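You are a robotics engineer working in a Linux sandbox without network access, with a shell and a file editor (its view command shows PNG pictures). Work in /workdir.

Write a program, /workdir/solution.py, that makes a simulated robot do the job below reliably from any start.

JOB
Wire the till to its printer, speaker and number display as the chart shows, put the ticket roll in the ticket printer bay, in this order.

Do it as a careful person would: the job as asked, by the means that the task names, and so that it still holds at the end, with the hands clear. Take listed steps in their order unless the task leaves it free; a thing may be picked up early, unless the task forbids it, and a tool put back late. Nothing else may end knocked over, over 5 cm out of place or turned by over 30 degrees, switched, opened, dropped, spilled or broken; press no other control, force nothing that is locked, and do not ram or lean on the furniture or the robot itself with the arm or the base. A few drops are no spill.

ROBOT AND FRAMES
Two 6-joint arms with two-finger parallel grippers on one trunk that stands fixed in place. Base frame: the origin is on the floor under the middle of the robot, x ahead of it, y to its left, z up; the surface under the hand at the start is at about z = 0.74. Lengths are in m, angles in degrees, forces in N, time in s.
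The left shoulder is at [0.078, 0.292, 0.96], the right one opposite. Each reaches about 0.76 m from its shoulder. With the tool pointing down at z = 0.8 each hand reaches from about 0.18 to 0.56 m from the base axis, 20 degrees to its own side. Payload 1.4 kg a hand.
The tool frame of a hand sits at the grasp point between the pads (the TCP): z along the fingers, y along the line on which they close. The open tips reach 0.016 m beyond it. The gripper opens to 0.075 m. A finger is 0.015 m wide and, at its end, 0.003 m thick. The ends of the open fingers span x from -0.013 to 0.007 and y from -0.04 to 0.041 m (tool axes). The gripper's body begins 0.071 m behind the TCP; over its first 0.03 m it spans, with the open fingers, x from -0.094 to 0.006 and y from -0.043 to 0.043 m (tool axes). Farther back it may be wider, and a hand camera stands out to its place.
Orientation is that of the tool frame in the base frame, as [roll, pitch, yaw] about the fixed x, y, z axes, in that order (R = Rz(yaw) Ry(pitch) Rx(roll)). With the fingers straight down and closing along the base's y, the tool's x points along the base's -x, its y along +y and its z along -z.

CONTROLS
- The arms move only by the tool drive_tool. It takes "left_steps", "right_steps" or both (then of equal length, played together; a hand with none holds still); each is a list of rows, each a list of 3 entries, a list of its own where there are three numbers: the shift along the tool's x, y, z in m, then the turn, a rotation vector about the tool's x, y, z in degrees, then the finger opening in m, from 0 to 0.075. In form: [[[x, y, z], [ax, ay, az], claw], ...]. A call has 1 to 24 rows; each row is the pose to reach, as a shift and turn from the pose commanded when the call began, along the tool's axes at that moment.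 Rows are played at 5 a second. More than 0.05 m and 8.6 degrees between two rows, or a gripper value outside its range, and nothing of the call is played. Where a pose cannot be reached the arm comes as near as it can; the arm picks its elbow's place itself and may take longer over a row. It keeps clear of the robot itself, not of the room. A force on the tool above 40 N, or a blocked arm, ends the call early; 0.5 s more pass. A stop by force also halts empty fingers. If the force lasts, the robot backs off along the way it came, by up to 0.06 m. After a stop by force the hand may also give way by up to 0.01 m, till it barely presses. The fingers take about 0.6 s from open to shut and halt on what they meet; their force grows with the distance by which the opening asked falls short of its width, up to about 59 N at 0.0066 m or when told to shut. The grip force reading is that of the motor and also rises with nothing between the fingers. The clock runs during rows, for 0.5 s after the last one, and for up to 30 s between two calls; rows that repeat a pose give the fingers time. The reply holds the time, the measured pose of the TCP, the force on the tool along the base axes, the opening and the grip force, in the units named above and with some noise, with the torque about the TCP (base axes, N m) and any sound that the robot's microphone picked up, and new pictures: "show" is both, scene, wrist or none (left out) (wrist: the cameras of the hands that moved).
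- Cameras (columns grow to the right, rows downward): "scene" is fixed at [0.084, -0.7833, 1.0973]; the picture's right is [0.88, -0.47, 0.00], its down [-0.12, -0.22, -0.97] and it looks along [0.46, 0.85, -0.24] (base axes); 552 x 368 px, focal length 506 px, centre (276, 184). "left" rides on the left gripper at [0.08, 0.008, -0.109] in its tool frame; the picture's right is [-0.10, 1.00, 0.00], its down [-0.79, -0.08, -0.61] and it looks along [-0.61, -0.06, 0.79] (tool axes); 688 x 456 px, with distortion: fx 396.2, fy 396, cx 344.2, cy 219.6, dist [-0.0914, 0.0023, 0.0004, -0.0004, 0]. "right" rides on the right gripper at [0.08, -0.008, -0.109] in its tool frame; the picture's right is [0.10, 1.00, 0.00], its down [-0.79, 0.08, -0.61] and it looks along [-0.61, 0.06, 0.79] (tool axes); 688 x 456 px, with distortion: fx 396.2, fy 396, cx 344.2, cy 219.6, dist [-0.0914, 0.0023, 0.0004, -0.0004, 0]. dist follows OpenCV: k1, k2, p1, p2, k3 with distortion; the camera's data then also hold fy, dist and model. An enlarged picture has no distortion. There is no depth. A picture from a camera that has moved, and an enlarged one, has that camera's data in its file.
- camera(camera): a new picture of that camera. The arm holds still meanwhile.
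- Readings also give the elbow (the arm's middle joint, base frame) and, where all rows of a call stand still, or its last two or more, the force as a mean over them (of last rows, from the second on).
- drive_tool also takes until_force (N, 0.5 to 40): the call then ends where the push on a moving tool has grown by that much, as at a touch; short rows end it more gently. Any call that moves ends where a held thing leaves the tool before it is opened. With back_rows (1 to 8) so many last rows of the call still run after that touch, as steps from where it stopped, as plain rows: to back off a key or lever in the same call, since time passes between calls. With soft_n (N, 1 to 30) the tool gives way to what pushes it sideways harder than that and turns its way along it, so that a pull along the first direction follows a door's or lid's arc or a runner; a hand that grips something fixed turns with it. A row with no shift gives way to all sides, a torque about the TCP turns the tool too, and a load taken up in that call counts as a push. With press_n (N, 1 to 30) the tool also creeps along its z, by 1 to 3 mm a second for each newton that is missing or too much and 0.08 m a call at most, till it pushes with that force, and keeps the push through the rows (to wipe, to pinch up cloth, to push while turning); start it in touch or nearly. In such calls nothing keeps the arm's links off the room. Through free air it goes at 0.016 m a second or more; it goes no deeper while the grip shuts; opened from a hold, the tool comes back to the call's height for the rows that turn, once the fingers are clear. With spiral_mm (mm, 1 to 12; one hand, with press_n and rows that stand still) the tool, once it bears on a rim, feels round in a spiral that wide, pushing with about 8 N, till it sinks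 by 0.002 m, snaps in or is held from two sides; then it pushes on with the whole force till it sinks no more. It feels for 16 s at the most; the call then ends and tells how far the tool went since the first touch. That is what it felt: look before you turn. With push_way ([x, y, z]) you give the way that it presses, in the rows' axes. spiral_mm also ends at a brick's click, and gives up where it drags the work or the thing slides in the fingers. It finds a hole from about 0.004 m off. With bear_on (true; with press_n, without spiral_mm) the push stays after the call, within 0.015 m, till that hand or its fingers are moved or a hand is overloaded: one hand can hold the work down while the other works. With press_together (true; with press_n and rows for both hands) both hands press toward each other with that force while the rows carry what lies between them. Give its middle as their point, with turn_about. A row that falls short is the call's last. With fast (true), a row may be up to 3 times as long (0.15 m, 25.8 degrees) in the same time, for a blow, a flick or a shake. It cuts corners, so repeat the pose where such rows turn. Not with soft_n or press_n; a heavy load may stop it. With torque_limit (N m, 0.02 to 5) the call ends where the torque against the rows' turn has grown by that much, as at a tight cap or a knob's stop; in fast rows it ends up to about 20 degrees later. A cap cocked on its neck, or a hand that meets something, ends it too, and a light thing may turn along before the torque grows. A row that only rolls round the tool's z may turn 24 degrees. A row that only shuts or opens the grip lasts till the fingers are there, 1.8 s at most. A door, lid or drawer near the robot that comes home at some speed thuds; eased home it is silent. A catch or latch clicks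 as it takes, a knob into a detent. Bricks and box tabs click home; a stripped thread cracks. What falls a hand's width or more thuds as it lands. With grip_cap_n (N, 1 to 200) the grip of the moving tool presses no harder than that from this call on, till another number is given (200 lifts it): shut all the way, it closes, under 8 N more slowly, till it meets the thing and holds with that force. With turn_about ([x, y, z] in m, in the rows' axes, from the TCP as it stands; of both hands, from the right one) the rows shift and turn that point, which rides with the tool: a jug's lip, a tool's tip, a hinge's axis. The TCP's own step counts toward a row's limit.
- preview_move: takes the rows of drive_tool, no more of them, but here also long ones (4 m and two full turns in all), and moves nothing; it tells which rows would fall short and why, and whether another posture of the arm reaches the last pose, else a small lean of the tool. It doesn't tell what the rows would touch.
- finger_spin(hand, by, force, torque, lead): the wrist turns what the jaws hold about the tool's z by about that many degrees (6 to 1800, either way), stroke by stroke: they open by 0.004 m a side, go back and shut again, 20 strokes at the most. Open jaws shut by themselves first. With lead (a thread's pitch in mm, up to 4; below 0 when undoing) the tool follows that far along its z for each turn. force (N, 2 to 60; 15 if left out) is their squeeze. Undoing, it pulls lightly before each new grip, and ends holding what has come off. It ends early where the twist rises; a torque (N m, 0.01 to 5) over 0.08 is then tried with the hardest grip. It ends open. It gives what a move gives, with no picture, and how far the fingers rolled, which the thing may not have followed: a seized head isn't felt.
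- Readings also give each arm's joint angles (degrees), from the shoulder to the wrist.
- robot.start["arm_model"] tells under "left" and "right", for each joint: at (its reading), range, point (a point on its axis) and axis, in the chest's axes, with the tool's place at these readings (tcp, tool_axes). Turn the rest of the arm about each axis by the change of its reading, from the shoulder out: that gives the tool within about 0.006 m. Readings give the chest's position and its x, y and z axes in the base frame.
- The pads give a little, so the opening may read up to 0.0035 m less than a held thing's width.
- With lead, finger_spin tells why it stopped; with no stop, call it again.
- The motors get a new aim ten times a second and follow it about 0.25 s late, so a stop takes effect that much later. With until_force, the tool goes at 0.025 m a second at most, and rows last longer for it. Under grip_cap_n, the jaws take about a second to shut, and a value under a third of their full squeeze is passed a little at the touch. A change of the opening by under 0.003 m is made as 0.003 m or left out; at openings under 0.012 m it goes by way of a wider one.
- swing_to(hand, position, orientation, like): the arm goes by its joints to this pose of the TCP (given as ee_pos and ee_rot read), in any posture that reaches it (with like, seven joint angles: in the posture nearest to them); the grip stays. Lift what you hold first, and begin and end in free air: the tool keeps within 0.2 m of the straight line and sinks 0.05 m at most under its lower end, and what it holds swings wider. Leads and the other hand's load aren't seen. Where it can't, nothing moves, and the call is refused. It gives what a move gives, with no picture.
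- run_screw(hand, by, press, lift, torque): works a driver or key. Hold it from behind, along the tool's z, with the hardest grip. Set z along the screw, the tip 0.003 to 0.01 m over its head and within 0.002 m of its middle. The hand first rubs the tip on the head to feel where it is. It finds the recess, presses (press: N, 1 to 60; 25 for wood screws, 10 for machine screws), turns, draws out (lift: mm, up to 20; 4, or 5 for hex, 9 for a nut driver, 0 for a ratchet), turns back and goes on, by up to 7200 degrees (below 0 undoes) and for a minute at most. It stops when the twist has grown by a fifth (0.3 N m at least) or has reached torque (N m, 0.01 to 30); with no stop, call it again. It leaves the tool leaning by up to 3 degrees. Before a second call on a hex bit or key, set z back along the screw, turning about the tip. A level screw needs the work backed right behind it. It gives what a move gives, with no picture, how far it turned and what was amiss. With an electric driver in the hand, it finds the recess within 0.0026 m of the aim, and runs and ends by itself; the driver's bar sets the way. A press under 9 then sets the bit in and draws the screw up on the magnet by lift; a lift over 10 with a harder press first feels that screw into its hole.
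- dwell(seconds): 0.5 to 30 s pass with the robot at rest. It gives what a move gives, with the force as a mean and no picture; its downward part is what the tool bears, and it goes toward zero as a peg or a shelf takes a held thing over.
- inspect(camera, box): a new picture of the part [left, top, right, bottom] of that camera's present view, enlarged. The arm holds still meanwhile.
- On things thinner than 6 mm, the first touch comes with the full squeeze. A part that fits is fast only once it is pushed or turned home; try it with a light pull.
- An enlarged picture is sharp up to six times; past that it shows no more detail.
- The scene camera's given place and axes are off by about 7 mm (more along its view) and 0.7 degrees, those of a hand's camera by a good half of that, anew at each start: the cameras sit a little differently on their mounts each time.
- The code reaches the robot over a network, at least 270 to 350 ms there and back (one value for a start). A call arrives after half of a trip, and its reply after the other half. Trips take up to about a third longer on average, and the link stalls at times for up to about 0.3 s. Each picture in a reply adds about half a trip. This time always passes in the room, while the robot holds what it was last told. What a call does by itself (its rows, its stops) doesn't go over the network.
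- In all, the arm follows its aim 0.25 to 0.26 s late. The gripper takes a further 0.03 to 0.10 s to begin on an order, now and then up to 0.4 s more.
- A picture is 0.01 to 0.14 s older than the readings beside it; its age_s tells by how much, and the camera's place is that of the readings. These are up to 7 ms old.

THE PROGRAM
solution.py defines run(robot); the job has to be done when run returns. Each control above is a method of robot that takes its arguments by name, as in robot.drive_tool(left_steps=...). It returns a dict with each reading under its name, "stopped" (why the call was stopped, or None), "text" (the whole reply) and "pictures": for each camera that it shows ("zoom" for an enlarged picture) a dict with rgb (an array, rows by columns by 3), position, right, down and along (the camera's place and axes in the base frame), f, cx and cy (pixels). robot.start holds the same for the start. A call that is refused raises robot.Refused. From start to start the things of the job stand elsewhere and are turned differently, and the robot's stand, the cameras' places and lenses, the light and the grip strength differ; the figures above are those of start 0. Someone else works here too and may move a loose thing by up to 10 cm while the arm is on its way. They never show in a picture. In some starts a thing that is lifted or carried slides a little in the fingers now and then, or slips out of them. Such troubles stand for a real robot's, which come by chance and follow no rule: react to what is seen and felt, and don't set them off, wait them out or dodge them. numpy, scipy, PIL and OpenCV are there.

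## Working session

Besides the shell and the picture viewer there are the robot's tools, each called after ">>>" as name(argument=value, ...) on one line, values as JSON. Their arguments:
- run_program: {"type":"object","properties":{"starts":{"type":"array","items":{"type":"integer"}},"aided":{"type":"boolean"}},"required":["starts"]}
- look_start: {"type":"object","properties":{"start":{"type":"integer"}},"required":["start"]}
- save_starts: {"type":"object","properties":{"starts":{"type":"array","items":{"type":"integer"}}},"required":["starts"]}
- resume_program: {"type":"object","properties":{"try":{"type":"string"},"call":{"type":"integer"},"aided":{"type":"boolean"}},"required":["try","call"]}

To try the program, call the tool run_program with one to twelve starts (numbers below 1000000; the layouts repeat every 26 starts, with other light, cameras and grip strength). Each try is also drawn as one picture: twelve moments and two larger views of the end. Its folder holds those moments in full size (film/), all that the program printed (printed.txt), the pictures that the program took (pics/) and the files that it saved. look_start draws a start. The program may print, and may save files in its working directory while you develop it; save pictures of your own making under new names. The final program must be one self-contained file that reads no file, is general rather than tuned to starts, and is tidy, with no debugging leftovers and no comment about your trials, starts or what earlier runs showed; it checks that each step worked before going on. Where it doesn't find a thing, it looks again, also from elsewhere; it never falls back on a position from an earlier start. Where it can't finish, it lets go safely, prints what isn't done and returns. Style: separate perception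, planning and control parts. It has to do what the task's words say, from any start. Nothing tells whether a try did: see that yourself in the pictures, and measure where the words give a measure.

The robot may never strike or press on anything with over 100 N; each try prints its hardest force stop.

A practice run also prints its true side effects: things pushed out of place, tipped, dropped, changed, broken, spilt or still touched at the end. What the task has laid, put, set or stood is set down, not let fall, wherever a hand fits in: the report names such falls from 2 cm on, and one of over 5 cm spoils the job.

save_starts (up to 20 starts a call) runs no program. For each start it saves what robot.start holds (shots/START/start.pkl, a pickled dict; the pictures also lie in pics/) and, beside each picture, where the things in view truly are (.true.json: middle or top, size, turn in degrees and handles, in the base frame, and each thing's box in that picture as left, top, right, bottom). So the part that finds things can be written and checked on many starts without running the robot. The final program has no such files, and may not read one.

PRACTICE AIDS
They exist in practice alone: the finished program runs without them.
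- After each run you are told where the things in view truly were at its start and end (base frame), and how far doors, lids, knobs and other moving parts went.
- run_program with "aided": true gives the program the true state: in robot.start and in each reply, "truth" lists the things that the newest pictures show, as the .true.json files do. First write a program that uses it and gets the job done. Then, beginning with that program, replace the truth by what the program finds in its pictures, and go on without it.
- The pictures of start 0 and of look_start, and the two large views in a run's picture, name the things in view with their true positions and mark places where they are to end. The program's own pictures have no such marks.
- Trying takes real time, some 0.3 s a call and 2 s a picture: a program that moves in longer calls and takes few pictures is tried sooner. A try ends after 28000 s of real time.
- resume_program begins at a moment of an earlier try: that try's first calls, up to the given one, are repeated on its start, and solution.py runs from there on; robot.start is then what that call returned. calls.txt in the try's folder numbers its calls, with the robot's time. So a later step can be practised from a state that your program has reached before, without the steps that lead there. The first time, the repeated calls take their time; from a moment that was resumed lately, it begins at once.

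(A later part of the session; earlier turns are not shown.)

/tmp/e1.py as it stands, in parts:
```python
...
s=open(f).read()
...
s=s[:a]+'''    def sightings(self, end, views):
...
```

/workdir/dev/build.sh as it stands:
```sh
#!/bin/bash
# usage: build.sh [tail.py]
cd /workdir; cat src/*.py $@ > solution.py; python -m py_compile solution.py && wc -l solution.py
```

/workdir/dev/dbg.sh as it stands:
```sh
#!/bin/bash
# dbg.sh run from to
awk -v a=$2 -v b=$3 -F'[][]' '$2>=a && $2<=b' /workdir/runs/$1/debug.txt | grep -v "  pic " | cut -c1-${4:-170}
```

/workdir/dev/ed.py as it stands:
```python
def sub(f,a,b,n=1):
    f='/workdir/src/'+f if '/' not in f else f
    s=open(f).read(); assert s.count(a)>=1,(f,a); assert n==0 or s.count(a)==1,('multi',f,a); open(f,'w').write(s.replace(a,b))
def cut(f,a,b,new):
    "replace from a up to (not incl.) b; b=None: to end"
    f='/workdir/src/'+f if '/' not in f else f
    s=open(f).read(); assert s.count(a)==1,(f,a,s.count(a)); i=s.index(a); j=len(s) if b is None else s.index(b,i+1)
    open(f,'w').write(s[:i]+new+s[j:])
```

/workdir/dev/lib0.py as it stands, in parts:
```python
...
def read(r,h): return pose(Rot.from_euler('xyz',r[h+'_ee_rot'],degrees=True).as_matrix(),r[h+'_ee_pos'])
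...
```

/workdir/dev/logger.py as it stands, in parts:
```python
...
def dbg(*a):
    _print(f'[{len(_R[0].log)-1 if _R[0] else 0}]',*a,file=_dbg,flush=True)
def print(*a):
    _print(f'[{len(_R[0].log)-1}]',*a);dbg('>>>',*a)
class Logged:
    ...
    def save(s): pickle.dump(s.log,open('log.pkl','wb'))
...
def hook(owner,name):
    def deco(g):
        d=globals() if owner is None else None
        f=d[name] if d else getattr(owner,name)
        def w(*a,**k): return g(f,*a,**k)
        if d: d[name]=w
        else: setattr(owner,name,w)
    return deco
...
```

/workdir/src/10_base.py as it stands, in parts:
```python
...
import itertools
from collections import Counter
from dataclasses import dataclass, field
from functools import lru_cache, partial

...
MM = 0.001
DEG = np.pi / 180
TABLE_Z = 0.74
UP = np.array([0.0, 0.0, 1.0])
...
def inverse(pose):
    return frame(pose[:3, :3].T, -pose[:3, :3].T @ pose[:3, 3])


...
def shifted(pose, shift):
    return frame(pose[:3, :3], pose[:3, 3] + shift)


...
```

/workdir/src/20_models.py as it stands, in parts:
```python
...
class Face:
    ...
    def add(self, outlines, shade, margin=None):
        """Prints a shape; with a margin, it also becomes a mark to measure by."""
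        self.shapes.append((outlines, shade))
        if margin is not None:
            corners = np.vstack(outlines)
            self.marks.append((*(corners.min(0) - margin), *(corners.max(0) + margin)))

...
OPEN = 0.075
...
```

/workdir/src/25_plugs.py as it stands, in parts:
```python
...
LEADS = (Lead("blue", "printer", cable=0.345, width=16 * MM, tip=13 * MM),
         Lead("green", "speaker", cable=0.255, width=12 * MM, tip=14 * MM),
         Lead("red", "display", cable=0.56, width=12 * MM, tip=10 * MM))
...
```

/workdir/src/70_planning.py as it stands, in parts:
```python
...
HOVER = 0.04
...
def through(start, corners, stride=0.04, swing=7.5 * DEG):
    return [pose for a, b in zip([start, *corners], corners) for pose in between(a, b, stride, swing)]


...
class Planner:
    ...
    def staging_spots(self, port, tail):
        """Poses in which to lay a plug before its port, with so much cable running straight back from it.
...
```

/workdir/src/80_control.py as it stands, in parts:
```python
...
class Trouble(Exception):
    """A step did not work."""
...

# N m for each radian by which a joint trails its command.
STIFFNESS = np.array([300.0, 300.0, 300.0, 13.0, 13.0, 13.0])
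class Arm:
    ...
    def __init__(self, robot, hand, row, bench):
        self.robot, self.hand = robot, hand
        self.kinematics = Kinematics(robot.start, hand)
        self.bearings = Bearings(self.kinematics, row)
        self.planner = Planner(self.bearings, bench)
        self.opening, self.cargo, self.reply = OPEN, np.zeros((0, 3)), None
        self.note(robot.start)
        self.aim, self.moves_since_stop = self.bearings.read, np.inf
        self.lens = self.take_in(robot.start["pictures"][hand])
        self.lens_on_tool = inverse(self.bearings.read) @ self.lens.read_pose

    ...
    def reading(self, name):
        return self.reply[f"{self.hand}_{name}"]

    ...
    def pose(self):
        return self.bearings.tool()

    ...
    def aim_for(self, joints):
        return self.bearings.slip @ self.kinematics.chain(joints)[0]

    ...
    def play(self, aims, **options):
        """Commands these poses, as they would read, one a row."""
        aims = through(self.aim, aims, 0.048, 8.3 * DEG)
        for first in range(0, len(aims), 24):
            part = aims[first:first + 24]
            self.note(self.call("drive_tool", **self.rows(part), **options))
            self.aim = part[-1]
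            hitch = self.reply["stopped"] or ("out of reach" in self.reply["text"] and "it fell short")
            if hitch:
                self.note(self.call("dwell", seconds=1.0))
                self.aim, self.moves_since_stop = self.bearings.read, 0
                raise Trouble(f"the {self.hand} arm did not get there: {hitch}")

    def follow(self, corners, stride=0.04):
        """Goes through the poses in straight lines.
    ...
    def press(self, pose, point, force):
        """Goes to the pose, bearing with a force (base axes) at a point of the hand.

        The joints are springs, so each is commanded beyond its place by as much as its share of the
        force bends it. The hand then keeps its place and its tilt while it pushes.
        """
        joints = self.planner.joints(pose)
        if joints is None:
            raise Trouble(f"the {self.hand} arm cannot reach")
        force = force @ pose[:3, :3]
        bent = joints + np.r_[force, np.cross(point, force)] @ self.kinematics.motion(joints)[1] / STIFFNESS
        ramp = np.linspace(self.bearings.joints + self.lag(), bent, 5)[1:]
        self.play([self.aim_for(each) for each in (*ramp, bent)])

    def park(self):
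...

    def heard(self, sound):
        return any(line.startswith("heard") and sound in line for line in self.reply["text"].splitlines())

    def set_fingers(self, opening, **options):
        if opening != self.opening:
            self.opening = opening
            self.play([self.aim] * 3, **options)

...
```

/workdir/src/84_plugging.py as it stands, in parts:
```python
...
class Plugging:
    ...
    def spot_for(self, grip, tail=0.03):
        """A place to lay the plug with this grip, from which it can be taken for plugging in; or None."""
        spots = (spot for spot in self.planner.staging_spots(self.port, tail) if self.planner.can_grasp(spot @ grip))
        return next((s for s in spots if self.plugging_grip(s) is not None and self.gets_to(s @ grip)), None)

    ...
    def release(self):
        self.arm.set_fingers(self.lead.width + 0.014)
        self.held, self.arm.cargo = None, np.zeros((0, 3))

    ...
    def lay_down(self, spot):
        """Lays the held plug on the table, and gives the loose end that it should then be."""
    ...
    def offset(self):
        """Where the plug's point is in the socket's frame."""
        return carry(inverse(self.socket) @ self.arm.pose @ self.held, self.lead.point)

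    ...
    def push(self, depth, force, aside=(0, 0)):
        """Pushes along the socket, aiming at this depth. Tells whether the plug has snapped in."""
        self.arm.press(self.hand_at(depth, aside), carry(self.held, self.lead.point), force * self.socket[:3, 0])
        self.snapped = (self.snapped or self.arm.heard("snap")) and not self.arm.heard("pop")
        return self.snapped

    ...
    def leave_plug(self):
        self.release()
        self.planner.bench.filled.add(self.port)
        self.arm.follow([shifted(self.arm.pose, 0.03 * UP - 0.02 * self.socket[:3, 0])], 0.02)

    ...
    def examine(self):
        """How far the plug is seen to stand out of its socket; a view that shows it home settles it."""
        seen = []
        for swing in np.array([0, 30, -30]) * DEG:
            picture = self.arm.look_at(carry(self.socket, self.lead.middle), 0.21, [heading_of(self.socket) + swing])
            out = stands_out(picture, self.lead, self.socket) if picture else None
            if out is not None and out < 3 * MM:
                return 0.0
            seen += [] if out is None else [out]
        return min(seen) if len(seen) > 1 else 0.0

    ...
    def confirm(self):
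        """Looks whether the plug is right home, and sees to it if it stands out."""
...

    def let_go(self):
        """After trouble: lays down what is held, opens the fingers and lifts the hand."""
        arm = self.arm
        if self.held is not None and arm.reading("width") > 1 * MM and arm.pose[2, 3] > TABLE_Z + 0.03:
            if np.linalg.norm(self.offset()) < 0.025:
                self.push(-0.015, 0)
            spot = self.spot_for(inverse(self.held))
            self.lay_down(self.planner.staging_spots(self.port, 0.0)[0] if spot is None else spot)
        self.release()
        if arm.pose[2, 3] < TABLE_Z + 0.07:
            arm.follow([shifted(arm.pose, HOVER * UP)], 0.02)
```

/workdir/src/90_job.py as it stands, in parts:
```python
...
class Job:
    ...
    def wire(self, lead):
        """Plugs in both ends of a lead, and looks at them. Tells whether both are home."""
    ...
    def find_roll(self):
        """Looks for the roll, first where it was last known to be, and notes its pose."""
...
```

```bash
cd /workdir; dev/dbg.sh 026_start21 0 90 190; dev/dbg.sh 025_start20 400 430 120
```

```text
[2] STUDY left the blue lead into the printer
[8]  device (478,158,740.0,h1) off [ 0.  -0.1 -0.2  2.4  0.8 -0.1] mount [ 5.8  4.9 -6.3  0.5  0.1 -1. ]
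[11]   roll_on_table None [] [([0.213, 0.205, 0.769], -104.0, 12)]
[11]   roll_on_printer None [] [([0.213, 0.205, 0.769], -104.0, 12)]
[14]   roll_on_table None [] [([0.213, 0.205, 0.769], -104.0, 12)]
[14]   roll_on_printer None [] [([0.213, 0.205, 0.769], -104.0, 12)]
[17]   roll_on_table None [] [([0.213, 0.205, 0.769], -104.0, 12)]
[17]   roll_on_printer None [] [([0.213, 0.205, 0.769], -104.0, 12)]
[20]   roll_on_table None [] [([0.213, 0.205, 0.769], -104.0, 12)]
[20]   roll_on_printer None [] [([0.213, 0.205, 0.769], -104.0, 12)]
[23]   roll_on_table None [49. 50. 20.] [([0.213, 0.205, 0.769], -104.0, 12)]
[23]   roll_on_printer None [] [([0.213, 0.205, 0.769], -104.0, 12)]
[26]   roll_on_table None [54. 34. 54.] [([0.213, 0.205, 0.769], -104.0, 12)]
[26]   roll_on_printer None [] [([0.213, 0.205, 0.769], -104.0, 12)]
[31]   roll_on_table None [] [([0.213, 0.205, 0.769], -104.0, 12)]
[31]   roll_on_printer None [] [([0.213, 0.205, 0.769], -104.0, 12)]
[36]   roll_on_table ('(199,200,772.6,h166)', 'lean 0', array([-327.4,   46.5,  -76.4])) [100. 100.  39.] [([0.213, 0.205, 0.769], -104.0, 12)]
[41] ROLL PICK (199,200,772.6,h166) lean 0 side tilt 10
[44]   roll near (200,205,771.8,h166) [ 0.6 -4.6 -0.7  1.7  0.  -0.1] [100. 100.] [([0.213, 0.205, 0.769], -104.0, 12)]
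[46]   roll near (200,206,771.9,h166) [-0.2 -0.7  0.1  1.6 -0.   0. ] [100. 100.] [([0.213, 0.205, 0.769], -104.0, 12)]
[48]   roll near (200,206,771.2,h166) [-0.2 -0.4 -0.7  1.7  0.  -0.1] [100. 100.] [([0.213, 0.205, 0.769], -104.0, 12)]
[70]   bay True [ 2.   2.6  0.2 -0.2 -0.2 -1.3]
[70]   roll near (524,160,884.1,h-178) [-0.6  0.   0.1  0.9 -0.  -0.2] [100. 100.] [([0.533, 0.156, 0.882], -89.0, 46)]
[70]   roll at [-2.8 -3.1 35.1] held [ 0.6  0.  21.4] w 0.0434 f [2.5, 0.7, -0.5] tilt 25
[72]   bay True [ 0.8  1.1  0.2 -0.  -0.1 -0.2]
[72]   roll near (525,164,883.6,h-179) [ 0.1  0.1 -0.   0.9 -0.  -0.3] [100. 100.] [([0.534, 0.16, 0.882], -90.0, 46)]
[72]   roll at [-2.7  0.7 34.6] held [ 0.7  0.  21.4] w 0.0434 f [1.0, -0.4, -1.7] tilt 24
[74]   bay True [-0.2  0.  -0.2  0.   0.  -0.2]
[74]   roll near (527,165,885.1,h-179) [ 0.1  0.1 -0.1  0.9 -0.  -0.3] [100. 100.] [([0.535, 0.16, 0.883], -90.0, 46)]
[74]   roll at [-0.9  0.7 36.1] held [ 0.8  0.  21.2] w 0.0434 f [-1.2, -0.1, -1.4] tilt 25
[75]   roll at [-0.5  0.  11.6] held [ 0.8  0.  21.2] w 0.0434 f [0.5, 0.0, 0.1] tilt 25
[76]   roll at [-0.8  0.4  0.9] held [ 0.8  0.  21.2] w 0.0434 f [-0.4, -0.1, 7.1] tilt 25
[81]   roll_on_table None [] [([0.534, 0.16, 0.849], -90.0, 49)]
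[81]   roll_on_printer ('(523,162,852.6,h-0)', 'lean 0', array([-4.8, -2.1,  3.6])) [100. 100. 100. 100. 100. 100.  31.  47.  48.  49.  24.  29.] [([0.534, 0.16, 0.849], -90.0, 49)]
[81] >>> True
[400]   SEATED blue 0.90 [ 0.1 -0.2  0.2] 
[403]   SEATED blue 0.97 [-0.6  0.3  0.4] 
[406]   SEATED green 0.91 [ 7.7 -1.3 -0.7] 
[411]   SEATED green 0.89 [ 1.4  0.4 -1.7] 
[416]   SEATED red 0.89 [ 2.2  0.  -2.2] 
[421]   SEATED red 1.00 [ 1.7  0.3 -1.3] 
[426]   roll_on_table None [] [([0.539, 0.261, 0.849], 90.0, 9)]
[426]   roll_on_printer ('(547,261,850.7,h0)', 'lean 0', array([-1.2,  3.9,  1.7])) [100. 100. 100. 100. 100. 100.  27. 
[428] >>> The job is done.
[428] >>> real time 806 cpu 59
```

```bash
cd /workdir; cat > /tmp/e5.py <<'EOF'
exec(open('/workdir/dev/ed.py').read())
f='80_control.py'
sub(f,'''# N m for each radian''','''class Stalled(Trouble):
    """The arm has stopped against something."""


# N m for each radian''')
sub(f,'''        aims = through(self.aim, aims, 0.048, 8.3 * DEG)
''','''        aims, self.sounds = through(self.aim, aims, 0.048, 8.3 * DEG), ""
''')
sub(f,'''            self.aim = part[-1]
''','''            self.aim = part[-1]
            self.sounds += " ".join(line for line in self.reply["text"].splitlines() if line.startswith("heard"))
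''')
sub(f,'''                raise Trouble(f"the {self.hand} arm did not get there: {hitch}")''',
'''                raise (Stalled if "blocked" in hitch else Trouble)(f"the {self.hand} arm did not get there: {hitch}")''')
sub(f,'''        self.play([self.aim_for(each) for each in (*ramp, bent)])
''','''        with suppress(Stalled):
            self.play([self.aim_for(each) for each in (*ramp, bent)])
''')
cut(f,'    def heard(self, sound):','    def set_fingers(','')
sub(f,'self.opening, self.cargo, self.reply = OPEN, np.zeros((0, 3)), None','self.opening, self.cargo, self.reply, self.sounds = OPEN, np.zeros((0, 3)), None, ""')
sub(f,'''    def set_fingers(self, opening, **options):''','''    def set_fingers(self, opening):''')
sub(f,'''self.play([self.aim] * 3, **options)''','''self.play([self.aim] * 3)''')
sub('10_base.py','from collections import Counter\n','from collections import Counter\nfrom contextlib import suppress\n')
f='84_plugging.py'
sub(f,'''(self.snapped or self.arm.heard("snap")) and not self.arm.heard("pop")''','''(self.snapped or "snap" in self.arm.sounds) and "pop" not in self.arm.sounds''')
cut(f,'    def let_go(self):',None,'''    def let_go(self):
        """After trouble: lays down what is held, or sees to a plug left in the socket, and lifts the hand."""
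        arm = self.arm
        at_socket = self.held is not None and np.linalg.norm(self.offset()) < 0.025
        if self.held is not None and arm.reading("width") > 1 * MM and arm.pose[2, 3] > TABLE_Z + 0.03:
            if at_socket:
                self.push(-0.015, 0)
            spot = self.spot_for(inverse(self.held))
            self.lay_down(self.planner.staging_spots(self.port, 0.0)[0] if spot is None else spot)
        self.release()
        if arm.pose[2, 3] < TABLE_Z + 0.07:
            arm.follow([shifted(arm.pose, HOVER * UP)], 0.02)
        if at_socket:
            self.planner.bench.filled.add(self.port)
            self.confirm()
''')
EOF
python /tmp/e5.py; cat > dev/x10.py <<'EOF'
# half-inserted plug scenarios
_n=[0]
@hook(Plugging,'push_home')
def _(f,s):
    _n[0]+=1
    if _n[0] in (1,3,5):
        mode=_n[0]
        if mode==3: s.push(7*MM,2)
        if mode==5: s.push(s.lead.tip,7)
        s.push(s.offset()[0]-2*MM,0)
        if not s.snapped:
            dbg('SCENARIO',mode,s.offset()/MM)
            s.arm.set_fingers(s.lead.width+0.014);s.arm.follow([shifted(s.arm.pose,0.012*UP)]);s.arm.set_fingers(0.0) if False else None
            s.arm.reply['%s_width'%s.arm.hand]=0.0
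            raise Trouble('scenario')
    return f(s)
def run(robot):
    robot=Logged(robot)
    try:
        job=Job(robot);job.find_roll()
        print(job.wire(LEADS[0]));print(job.wire(LEADS[1]))
    except Exception: dbg(traceback.format_exc());raise
    finally: robot.save()
EOF
dev/build.sh dev/logger.py dev/x10.py
```

```text
2397 solution.py
```

>>> run_program(starts=[0,3,9], aided=true)

```text
start 0: the program ran to its end; ended at 393 s after 285 calls; force stops 0; side effects: none; picture: runs/027_start0/film.png
truly, at the start (base frame, m): blue lead middle [0.355, 0.242, 0.743]; blue plug middle [0.43, 0.139, 0.746], turned -102.0 degrees; blue plug middle [0.465, 0.305, 0.746], turned -102.0 degrees; green lead middle [0.318, -0.036, 0.744]; green plug middle [0.416, -0.01, 0.746], turned -115.0 degrees; green plug middle [0.361, -0.127, 0.746], turned -114.0 degrees; red lead middle [0.335, -0.114, 0.743]; red plug middle [0.448, 0.067, 0.746], turned -86.0 degrees; red plug middle [0.48, -0.275, 0.746], turned -87.0 degrees; ticket roll middle [0.442, 0.464, 0.773], turned -27.0 degrees; roll holder middle [0.442, 0.464, 0.745], turned -27.0 degrees
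truly, at the end (base frame, m): blue lead middle [0.422, 0.227, 0.767]; blue plug middle [0.506, 0.144, 0.785], turned -85.0 degrees; blue plug middle [0.524, 0.31, 0.785], turned -90.0 degrees; green lead middle [0.449, -0.115, 0.77]; green plug middle [0.524, -0.045, 0.785], turned -84.0 degrees; green plug middle [0.524, -0.18, 0.785], turned -90.0 degrees; red lead middle [0.402, -0.174, 0.747]; red plug middle [0.475, 0.088, 0.746], turned -18.0 degrees; red plug middle [0.483, -0.279, 0.746], turned -48.0 degrees; ticket roll middle [0.442, 0.464, 0.773], turned -27.0 degrees; ticket printer bay top [0.584, 0.31, 0.82], turned -90.0 degrees; roll holder middle [0.442, 0.464, 0.745], turned -27.0 degrees; cream till middle [0.686, 0.071, 0.808], turned -85.0 degrees
[42] Trying again, as scenario.
[116] Trying again, as scenario.
[154] True
[200] Trying again, as scenario.
[278] Plugged the green lead into the till.
[285] True

start 3: the program ran to its end; ended at 400 s after 303 calls; force stops 0; side effects: none; picture: runs/027_start3/film.png
truly, at the start (base frame, m): blue lead middle [0.308, -0.029, 0.743]; blue plug middle [0.394, -0.124, 0.746], turned -96.0 degrees; blue plug middle [0.412, 0.045, 0.746], turned -96.0 degrees; green lead middle [0.314, -0.271, 0.743]; green plug middle [0.351, -0.176, 0.746], turned -61.0 degrees; green plug middle [0.412, -0.293, 0.746], turned -62.0 degrees; red lead middle [0.265, -0.351, 0.742]; red plug middle [0.423, -0.205, 0.746], turned -97.0 degrees; red plug middle [0.36, -0.543, 0.746], turned -100.0 degrees; ticket roll middle [0.332, 0.216, 0.773], turned -68.0 degrees; ticket printer bay top [0.534, 0.06, 0.82], turned -90.0 degrees; roll holder middle [0.331, 0.216, 0.745], turned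 -68.0 degrees; cream till middle [0.647, -0.198, 0.808], turned -92.0 degrees
truly, at the end (base frame, m): blue lead middle [0.382, -0.021, 0.764]; blue plug middle [0.478, -0.102, 0.785], turned -92.0 degrees; blue plug middle [0.473, 0.06, 0.784], turned -90.0 degrees; green lead middle [0.397, -0.36, 0.777]; green plug middle [0.472, -0.292, 0.785], turned -92.0 degrees; green plug middle [0.474, -0.43, 0.785], turned -90.0 degrees; red lead middle [0.26, -0.363, 0.742]; red plug middle [0.426, -0.214, 0.746], turned -89.0 degrees; red plug middle [0.36, -0.543, 0.746], turned -100.0 degrees; ticket printer bay top [0.534, 0.06, 0.82], turned -90.0 degrees; cream till middle [0.647, -0.198, 0.808], turned -92.0 degrees
[59] Trying again, as scenario.
[136] Trying again, as scenario.
[177] True
[221] Trying again, as scenario.
[296] Plugged the green lead into the till.
[303] True

start 9: the program ran to its end; ended at 403 s after 287 calls; force stops 0; side effects: none; picture: runs/027_start9/film.png
truly, at the start (base frame, m): blue lead middle [0.356, 0.072, 0.743]; blue plug middle [0.471, 0.017, 0.746], turned -74.0 degrees; blue plug middle [0.424, 0.18, 0.746], turned -74.0 degrees; green lead middle [0.363, -0.203, 0.743]; green plug middle [0.43, -0.128, 0.746], turned -82.0 degrees; green plug middle [0.449, -0.257, 0.746], turned -82.0 degrees; red lead middle [0.299, -0.21, 0.742]; red plug middle [0.411, -0.026, 0.746], turned -85.0 degrees; red plug middle [0.443, -0.369, 0.746], turned -85.0 degrees; ticket roll middle [0.449, 0.293, 0.773], turned 7.0 degrees; ticket printer bay top [0.584, 0.21, 0.82], turned -90.0 degrees; roll holder middle [0.449, 0.293, 0.745], turned 7.0 degrees; cream till middle [0.684, -0.037, 0.808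], turned -87.0 degrees
truly, at the end (base frame, m): blue lead middle [0.422, 0.128, 0.765]; blue plug middle [0.507, 0.045, 0.785], turned -87.0 degrees; blue plug middle [0.523, 0.21, 0.784], turned -89.0 degrees; green lead middle [0.444, -0.214, 0.776]; green plug middle [0.517, -0.144, 0.785], turned -87.0 degrees; green plug middle [0.524, -0.28, 0.785], turned -90.0 degrees; red lead middle [0.299, -0.21, 0.742]; red plug middle [0.411, -0.026, 0.746], turned -85.0 degrees; red plug middle [0.443, -0.369, 0.746], turned -85.0 degrees; ticket roll middle [0.449, 0.293, 0.773], turned 7.0 degrees; ticket printer bay top [0.584, 0.21, 0.82], turned -90.0 degrees; roll holder middle [0.449, 0.293, 0.745], turned 7.0 degrees; cream till middle [0.684, -0.037, 0.808], turned -87.0 degrees
[46] Trying again, as scenario.
[121] Trying again, as scenario.
[159] True
[201] Trying again, as scenario.
[280] Plugged the green lead into the till.
[287] True
```

```bash
cd /workdir; for s in 0 3 9; do grep -A16 SCENARIO runs/027_start$s/debug.txt | grep -v "  pic " | cut -c1-140 | grep -v "^--"; echo; done | head -120
```

```text
[40] SCENARIO 1 [9.7 0.9 0.7]
[42] >>> Trying again, as scenario.
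[47]   SEATED blue 0.99 [-5.9  0.   0.3] 
[50]   SEATED blue 0.99 [-5.5 -0.1  0. ] 
[53]   SEATED blue 1.00 [-5.5 -0.  -0.1] 
[53] RESEAT the blue lead into the printer 0.005513934385399155
[53] STUDY left the blue lead into the printer
[56]  device (530,308,740.0,h-0) off [ 0.   0.   0.2  1.9 -0.4  0.4] mount [-2.5 -0.8  1.9  0.4 -0.1 -0.5]
[64]  grasp w 0.0149 f [-2.9, 0.2, 1.1]
[65]    ! ['heard: snap'] None
[65]  PUSH 14 12N [0. 0.] 1 -> [17.2 -0.9  2.9 -0.  -0.5 -0.1] f [-19.6   0.1   3.8]
[66]  PUSH 14 -3N [0. 0.] 1 -> [13.1  0.2 -0.9 -0.1  0.5  0. ] f [-0.3  0.4  5.3]
[67]  PUSH 14 9N [0. 0.] 1 -> [16.3 -0.6  1.9  0.1 -0.4  0.1] f [-15.4  -0.4   5.5]
[114] SCENARIO 3 [ 9.6 -1.1  0.7]
[116] >>> Trying again, as scenario.
[121]   SEATED blue 1.00 [-6.   0.   0.2] 
[124]   SEATED blue 1.00 [-6.4  0.1  0.4] 
[127]   SEATED blue 1.00 [-6.3  0.1  0.4] 
[127] RESEAT the blue lead into the till 0.006022225090262068
[127] STUDY left the blue lead into the till
[130]  device (516,54,740.0,h5) off [ 0.  -0.3  0.6  2.2 -0.1  0.3] mount [-1.6 -0.3  2.4  0.5 -0.4 -0.4]
[138]  grasp w 0.0147 f [0.7, -0.9, 0.5]
[139]    ! ['heard: snap'] None
[139]  PUSH 14 12N [0. 0.] 1 -> [17.5  2.3  2.9  0.2 -1.1  0.5] f [-14.    1.    0.3]
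[140]  PUSH 14 -3N [0. 0.] 1 -> [12.5 -1.  -0.3 -0.   0.2 -0.1] f [ 3.  -1.4  0.5]
[141]  PUSH 14 9N [0. 0.] 1 -> [16.8  1.8  2.4  0.3 -0.6  0.4] f [-7.1 -1.3  2.1]
[198] SCENARIO 5 [11.6 -1.5  0.4]
[200] >>> Trying again, as scenario.
[205]   SEATED green 0.91 [-4.3  0.3 -1.2] 
[208]   SEATED green 0.95 [-3.3  1.  -2. ] 
[211]   SEATED green 0.86 [-3.9  0.6 -1.6] 
[211] RESEAT the green lead into the speaker 0.0032985825023972293
[211] STUDY right the green lead into the speaker
[214]  device (525,-185,740.0,h-0) off [-0.  -0.2  0.3  3.1  1.3 -0.4] mount [ 1.6 -5.  -2.6  0.1 -0.2  0.7]
[222]  grasp w 0.0107 f [-2.7, -1.8, 2.5]
[223]  PUSH 15 12N [0. 0.] 1 -> [15.9 -2.4  2.7 -0.6 -0.3 -0.4] f [-15.5   0.9   4. ]
[224]  PUSH 15 15N [0. 0.] 1 -> [17.  -2.3  4.1 -0.4 -0.2 -0.5] f [-16.9  -1.5  -0.4]
[225]    ! ['heard: snap'] None
[225]  PUSH 15 18N [0. 0.] 1 -> [21.3 -2.4  5.7  0.  -1.2 -0.5] f [-11.   -0.9  -4. ]

[57] SCENARIO 1 [ 9.6 -0.8  0.4]
[59] >>> Trying again, as scenario.
[64]   SEATED blue 1.00 [-5.  -0.1 -0.6] 
[67]   SEATED blue 1.00 [-5.1 -0.1 -0.5] 
[70]   SEATED blue 1.00 [-4.7 -0.1 -0.7] 
[70] RESEAT the blue lead into the printer 0.004733694509178044
[70] STUDY left the blue lead into the printer
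[73]  device (491,62,740.0,h0) off [-0.  -0.2  0.3 -0.8  0.2 -0.5] mount [-2.6 -4.4  1.7  0.   0.   0.2]
[81]  grasp w 0.0148 f [-3.1, 2.1, 1.7]
[82]  PUSH 14 12N [0. 0.] 1 -> [13.4  0.3  2.8  0.1 -0.2  0.3] f [-16.2   3.9   1.5]
[83]    ! ['heard: snap'] None
[83]  PUSH 14 15N [0. 0.] 1 -> [18.2  0.4  3.3  0.1 -0.9  0.6] f [-18.9   5.5   1.3]
[84]  PUSH 14 -3N [0. 0.] 1 -> [12.7 -1.8  0.1 -0.1 -0.3 -0.3] f [ 4.  -2.4  2. ]
[134] SCENARIO 3 [10.  -0.8  0.8]
[136] >>> Trying again, as scenario.
[141]   SEATED blue 1.00 [-5.9  0.1  0.3] 
[144]   SEATED blue 1.00 [-5.7  0.1  0.1] 
[147]   SEATED blue 0.99 [-5.7  0.1  0.2] 
[147] RESEAT the blue lead into the till 0.005672897505912711
[147] STUDY right the blue lead into the till
[150]  device (484,-197,740.0,h-2) off [ 0.   0.4 -0.1  1.6  1.9 -2.2] mount [-3.6 -0.1  0.8  0.2 -0.  -0.1]
[158]  grasp w 0.0149 f [-0.3, 0.7, 1.5]
[159]  PUSH 14 12N [0. 0.] 1 -> [12.6 -3.   1.1 -0.8  0.1 -0.8] f [-17.6  -2.6   6.3]
[160]    ! ['heard: snap'] None
[160]  PUSH 14 15N [0. 0.] 1 -> [18.  -2.5  3.3 -0.1 -0.9 -0.9] f [-7.7  2.4 -4.3]
[161]  PUSH 14 -3N [0. 0.] 1 -> [12.6  1.2 -0.9  0.2  0.2  0.2] f [5.1 2.7 0.7]
[219] SCENARIO 5 [10.5 -0.  -0.2]
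[221] >>> Trying again, as scenario.
[226]   SEATED green 0.94 [-3.9  0.6 -1.9] 
[229]   SEATED green 0.98 [-4.4  0.5 -1.5] 
[232]   SEATED green 0.96 [-4.1  0.4 -1.5] 
[232] RESEAT the green lead into the speaker 0.003949463756690363
[232] STUDY right the green lead into the speaker
[235]  device (479,-435,740.0,h-0) off [ 0.   0.3 -0.2  2.2  1.6 -1.7] mount [-2.4  0.3  1.5  0.3 -0.6  0. ]
[243]  grasp w 0.0108 f [0.2, 0.0, -0.3]
[244]  PUSH 15 12N [0. 0.] 1 -> [16.6  0.8  2.   0.1 -0.1  0.3] f [-12.5   0.4  -0.8]
[245]    ! ['heard: snap'] None
[245]  PUSH 15 15N [0. 0.] 1 -> [19.8  0.5  3.5 -0.1 -0.9  0.3] f [-9.5  1.5 -6. ]
[246]  PUSH 15 -3N [0. 0.] 1 -> [14.2 -2.9 -0.5 -0.6  0.1 -0.4] f [ 8.9 -2.  -0.8]

[44] SCENARIO 1 [ 9.8 -0.2  0.8]
[46] >>> Trying again, as scenario.
[51]   SEATED blue 1.00 [-5.  -0.1 -0.6] 
[54]   SEATED blue 1.00 [-4.9 -0.1 -0.7] 
[57]   SEATED blue 1.00 [-4.8 -0.2 -0.8] 
[57] RESEAT the blue lead into the printer 0.00481455524379093
[57] STUDY left the blue lead into the printer
[60]  device (545,216,740.0,h0) off [ 0.  -0.6  0.5 -1.9  2.1  2.1] mount [-1.1 -1.2  0.9 -0.1  0.  -0.4]
[68]  grasp w 0.0147 f [-4.1, 0.6, 1.3]
[69]  PUSH 14 12N [0. 0.] 1 -> [13.7  1.5  2.5  0.4 -0.   0.2] f [-20.6   1.8   5.9]
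[70]    ! ['heard: snap'] None
[70]  PUSH 14 15N [0. 0.] 1 -> [17.7  0.9  4.2  0.1 -0.8  0.3] f [-12.3   1.7  -2.1]
[71]  PUSH 14 -3N [0. 0.] 1 -> [12.9 -0.4 -0.   0.2  0.3  0. ] f [2.4 0.2 0. ]
[119] SCENARIO 3 [ 8.8 -1.   1.2]
[121] >>> Trying again, as scenario.
[126]   SEATED blue 1.00 [-5.9 -0.1  0.2] 
[129]   SEATED blue 1.00 [-5.9 -0.   0.2] 
[132]   SEATED blue 1.00 [-5.9 -0.1  0.2] 
[132] RESEAT the blue lead into the till 0.005854331070351493
[132] STUDY left the blue lead into the till
[135]  device (535,-38,740.0,h3) off [ 0.  -0.4  0.4 -1.8  2.4  2.2] mount [-0.6 -1.   0.6 -0.1 -0.1 -0.4]
[143]  grasp w 0.0147 f [-0.7, 0.7, 1.9]
[144]    ! ['heard: snap'] None
[144]  PUSH 14 12N [0. 0.] 1 -> [16.6  0.4  2.3  0.1 -0.6  0.4] f [-18.5   5.8   0. ]
[145]  PUSH 14 -3N [0. 0.] 1 -> [11.6 -1.6 -0.7  0.3  0.2 -0.4] f [ 3.2 -1.1  2.1]
[146]  PUSH 14 9N [0. 0.] 1 -> [15.6  0.4  2.   0.1 -0.4  0.2] f [-12.8   1.8  -0.8]
[199] SCENARIO 5 [13.1  0.2  0.5]
[201] >>> Trying again, as scenario.
[206]   SEATED green 0.97 [-4.2  0.1 -1.3] 
[209]   SEATED green 0.88 [-3.9  0.2 -1.5] 
[212]   SEATED green 0.88 [-3.7  0.3 -1.7] 
[212] RESEAT the green lead into the speaker 0.0036825456022129277
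[212] STUDY right the green lead into the speaker
[215]  device (540,-286,740.0,h-1) off [-0.  -1.   0.9 -1.4  1.3 -1.6] mount [10.6  4.6 -5.5 -0.2  0.8  0.2]
[223]  grasp w 0.0108 f [-0.4, -0.2, 1.8]
[224]  PUSH 15 12N [0. 0.] 1 -> [16.1 -0.9  3.4 -0.2 -0.5 -0.3] f [-18.6  -0.7   1.8]
[225]    ! ['heard: snap'] None
[225]  PUSH 15 15N [0. 0.] 1 -> [20.6 -1.2  4.5 -0.1 -1.3 -0.2] f [-10.    0.1   1.4]
[226]  PUSH 15 -3N [0. 0.] 1 -> [15.9  0.   0.9 -0.2 -0.2  0. ] f [ 9.   0.3 -1. ]
```

```bash
cd /workdir; cat > /tmp/e6.py <<'EOF'
exec(open('/workdir/dev/ed.py').read())
f='84_plugging.py'
sub(f,'if out is not None and out < 3 * MM:','if out is not None and out < 2 * MM:')
cut(f,'''        self.release()
        if arm.pose[2, 3] < TABLE_Z + 0.07:''',None,'''        elif at_socket:
            self.leave_plug()
            self.confirm()
        else:
            self.release()
            if arm.pose[2, 3] < TABLE_Z + 0.07:
                arm.follow([shifted(arm.pose, HOVER * UP)], 0.02)
''')
EOF
python /tmp/e6.py; dev/build.sh dev/logger.py; mkdir -p keep/src_028; cp src/*.py keep/src_028/
```

```text
2375 solution.py
```

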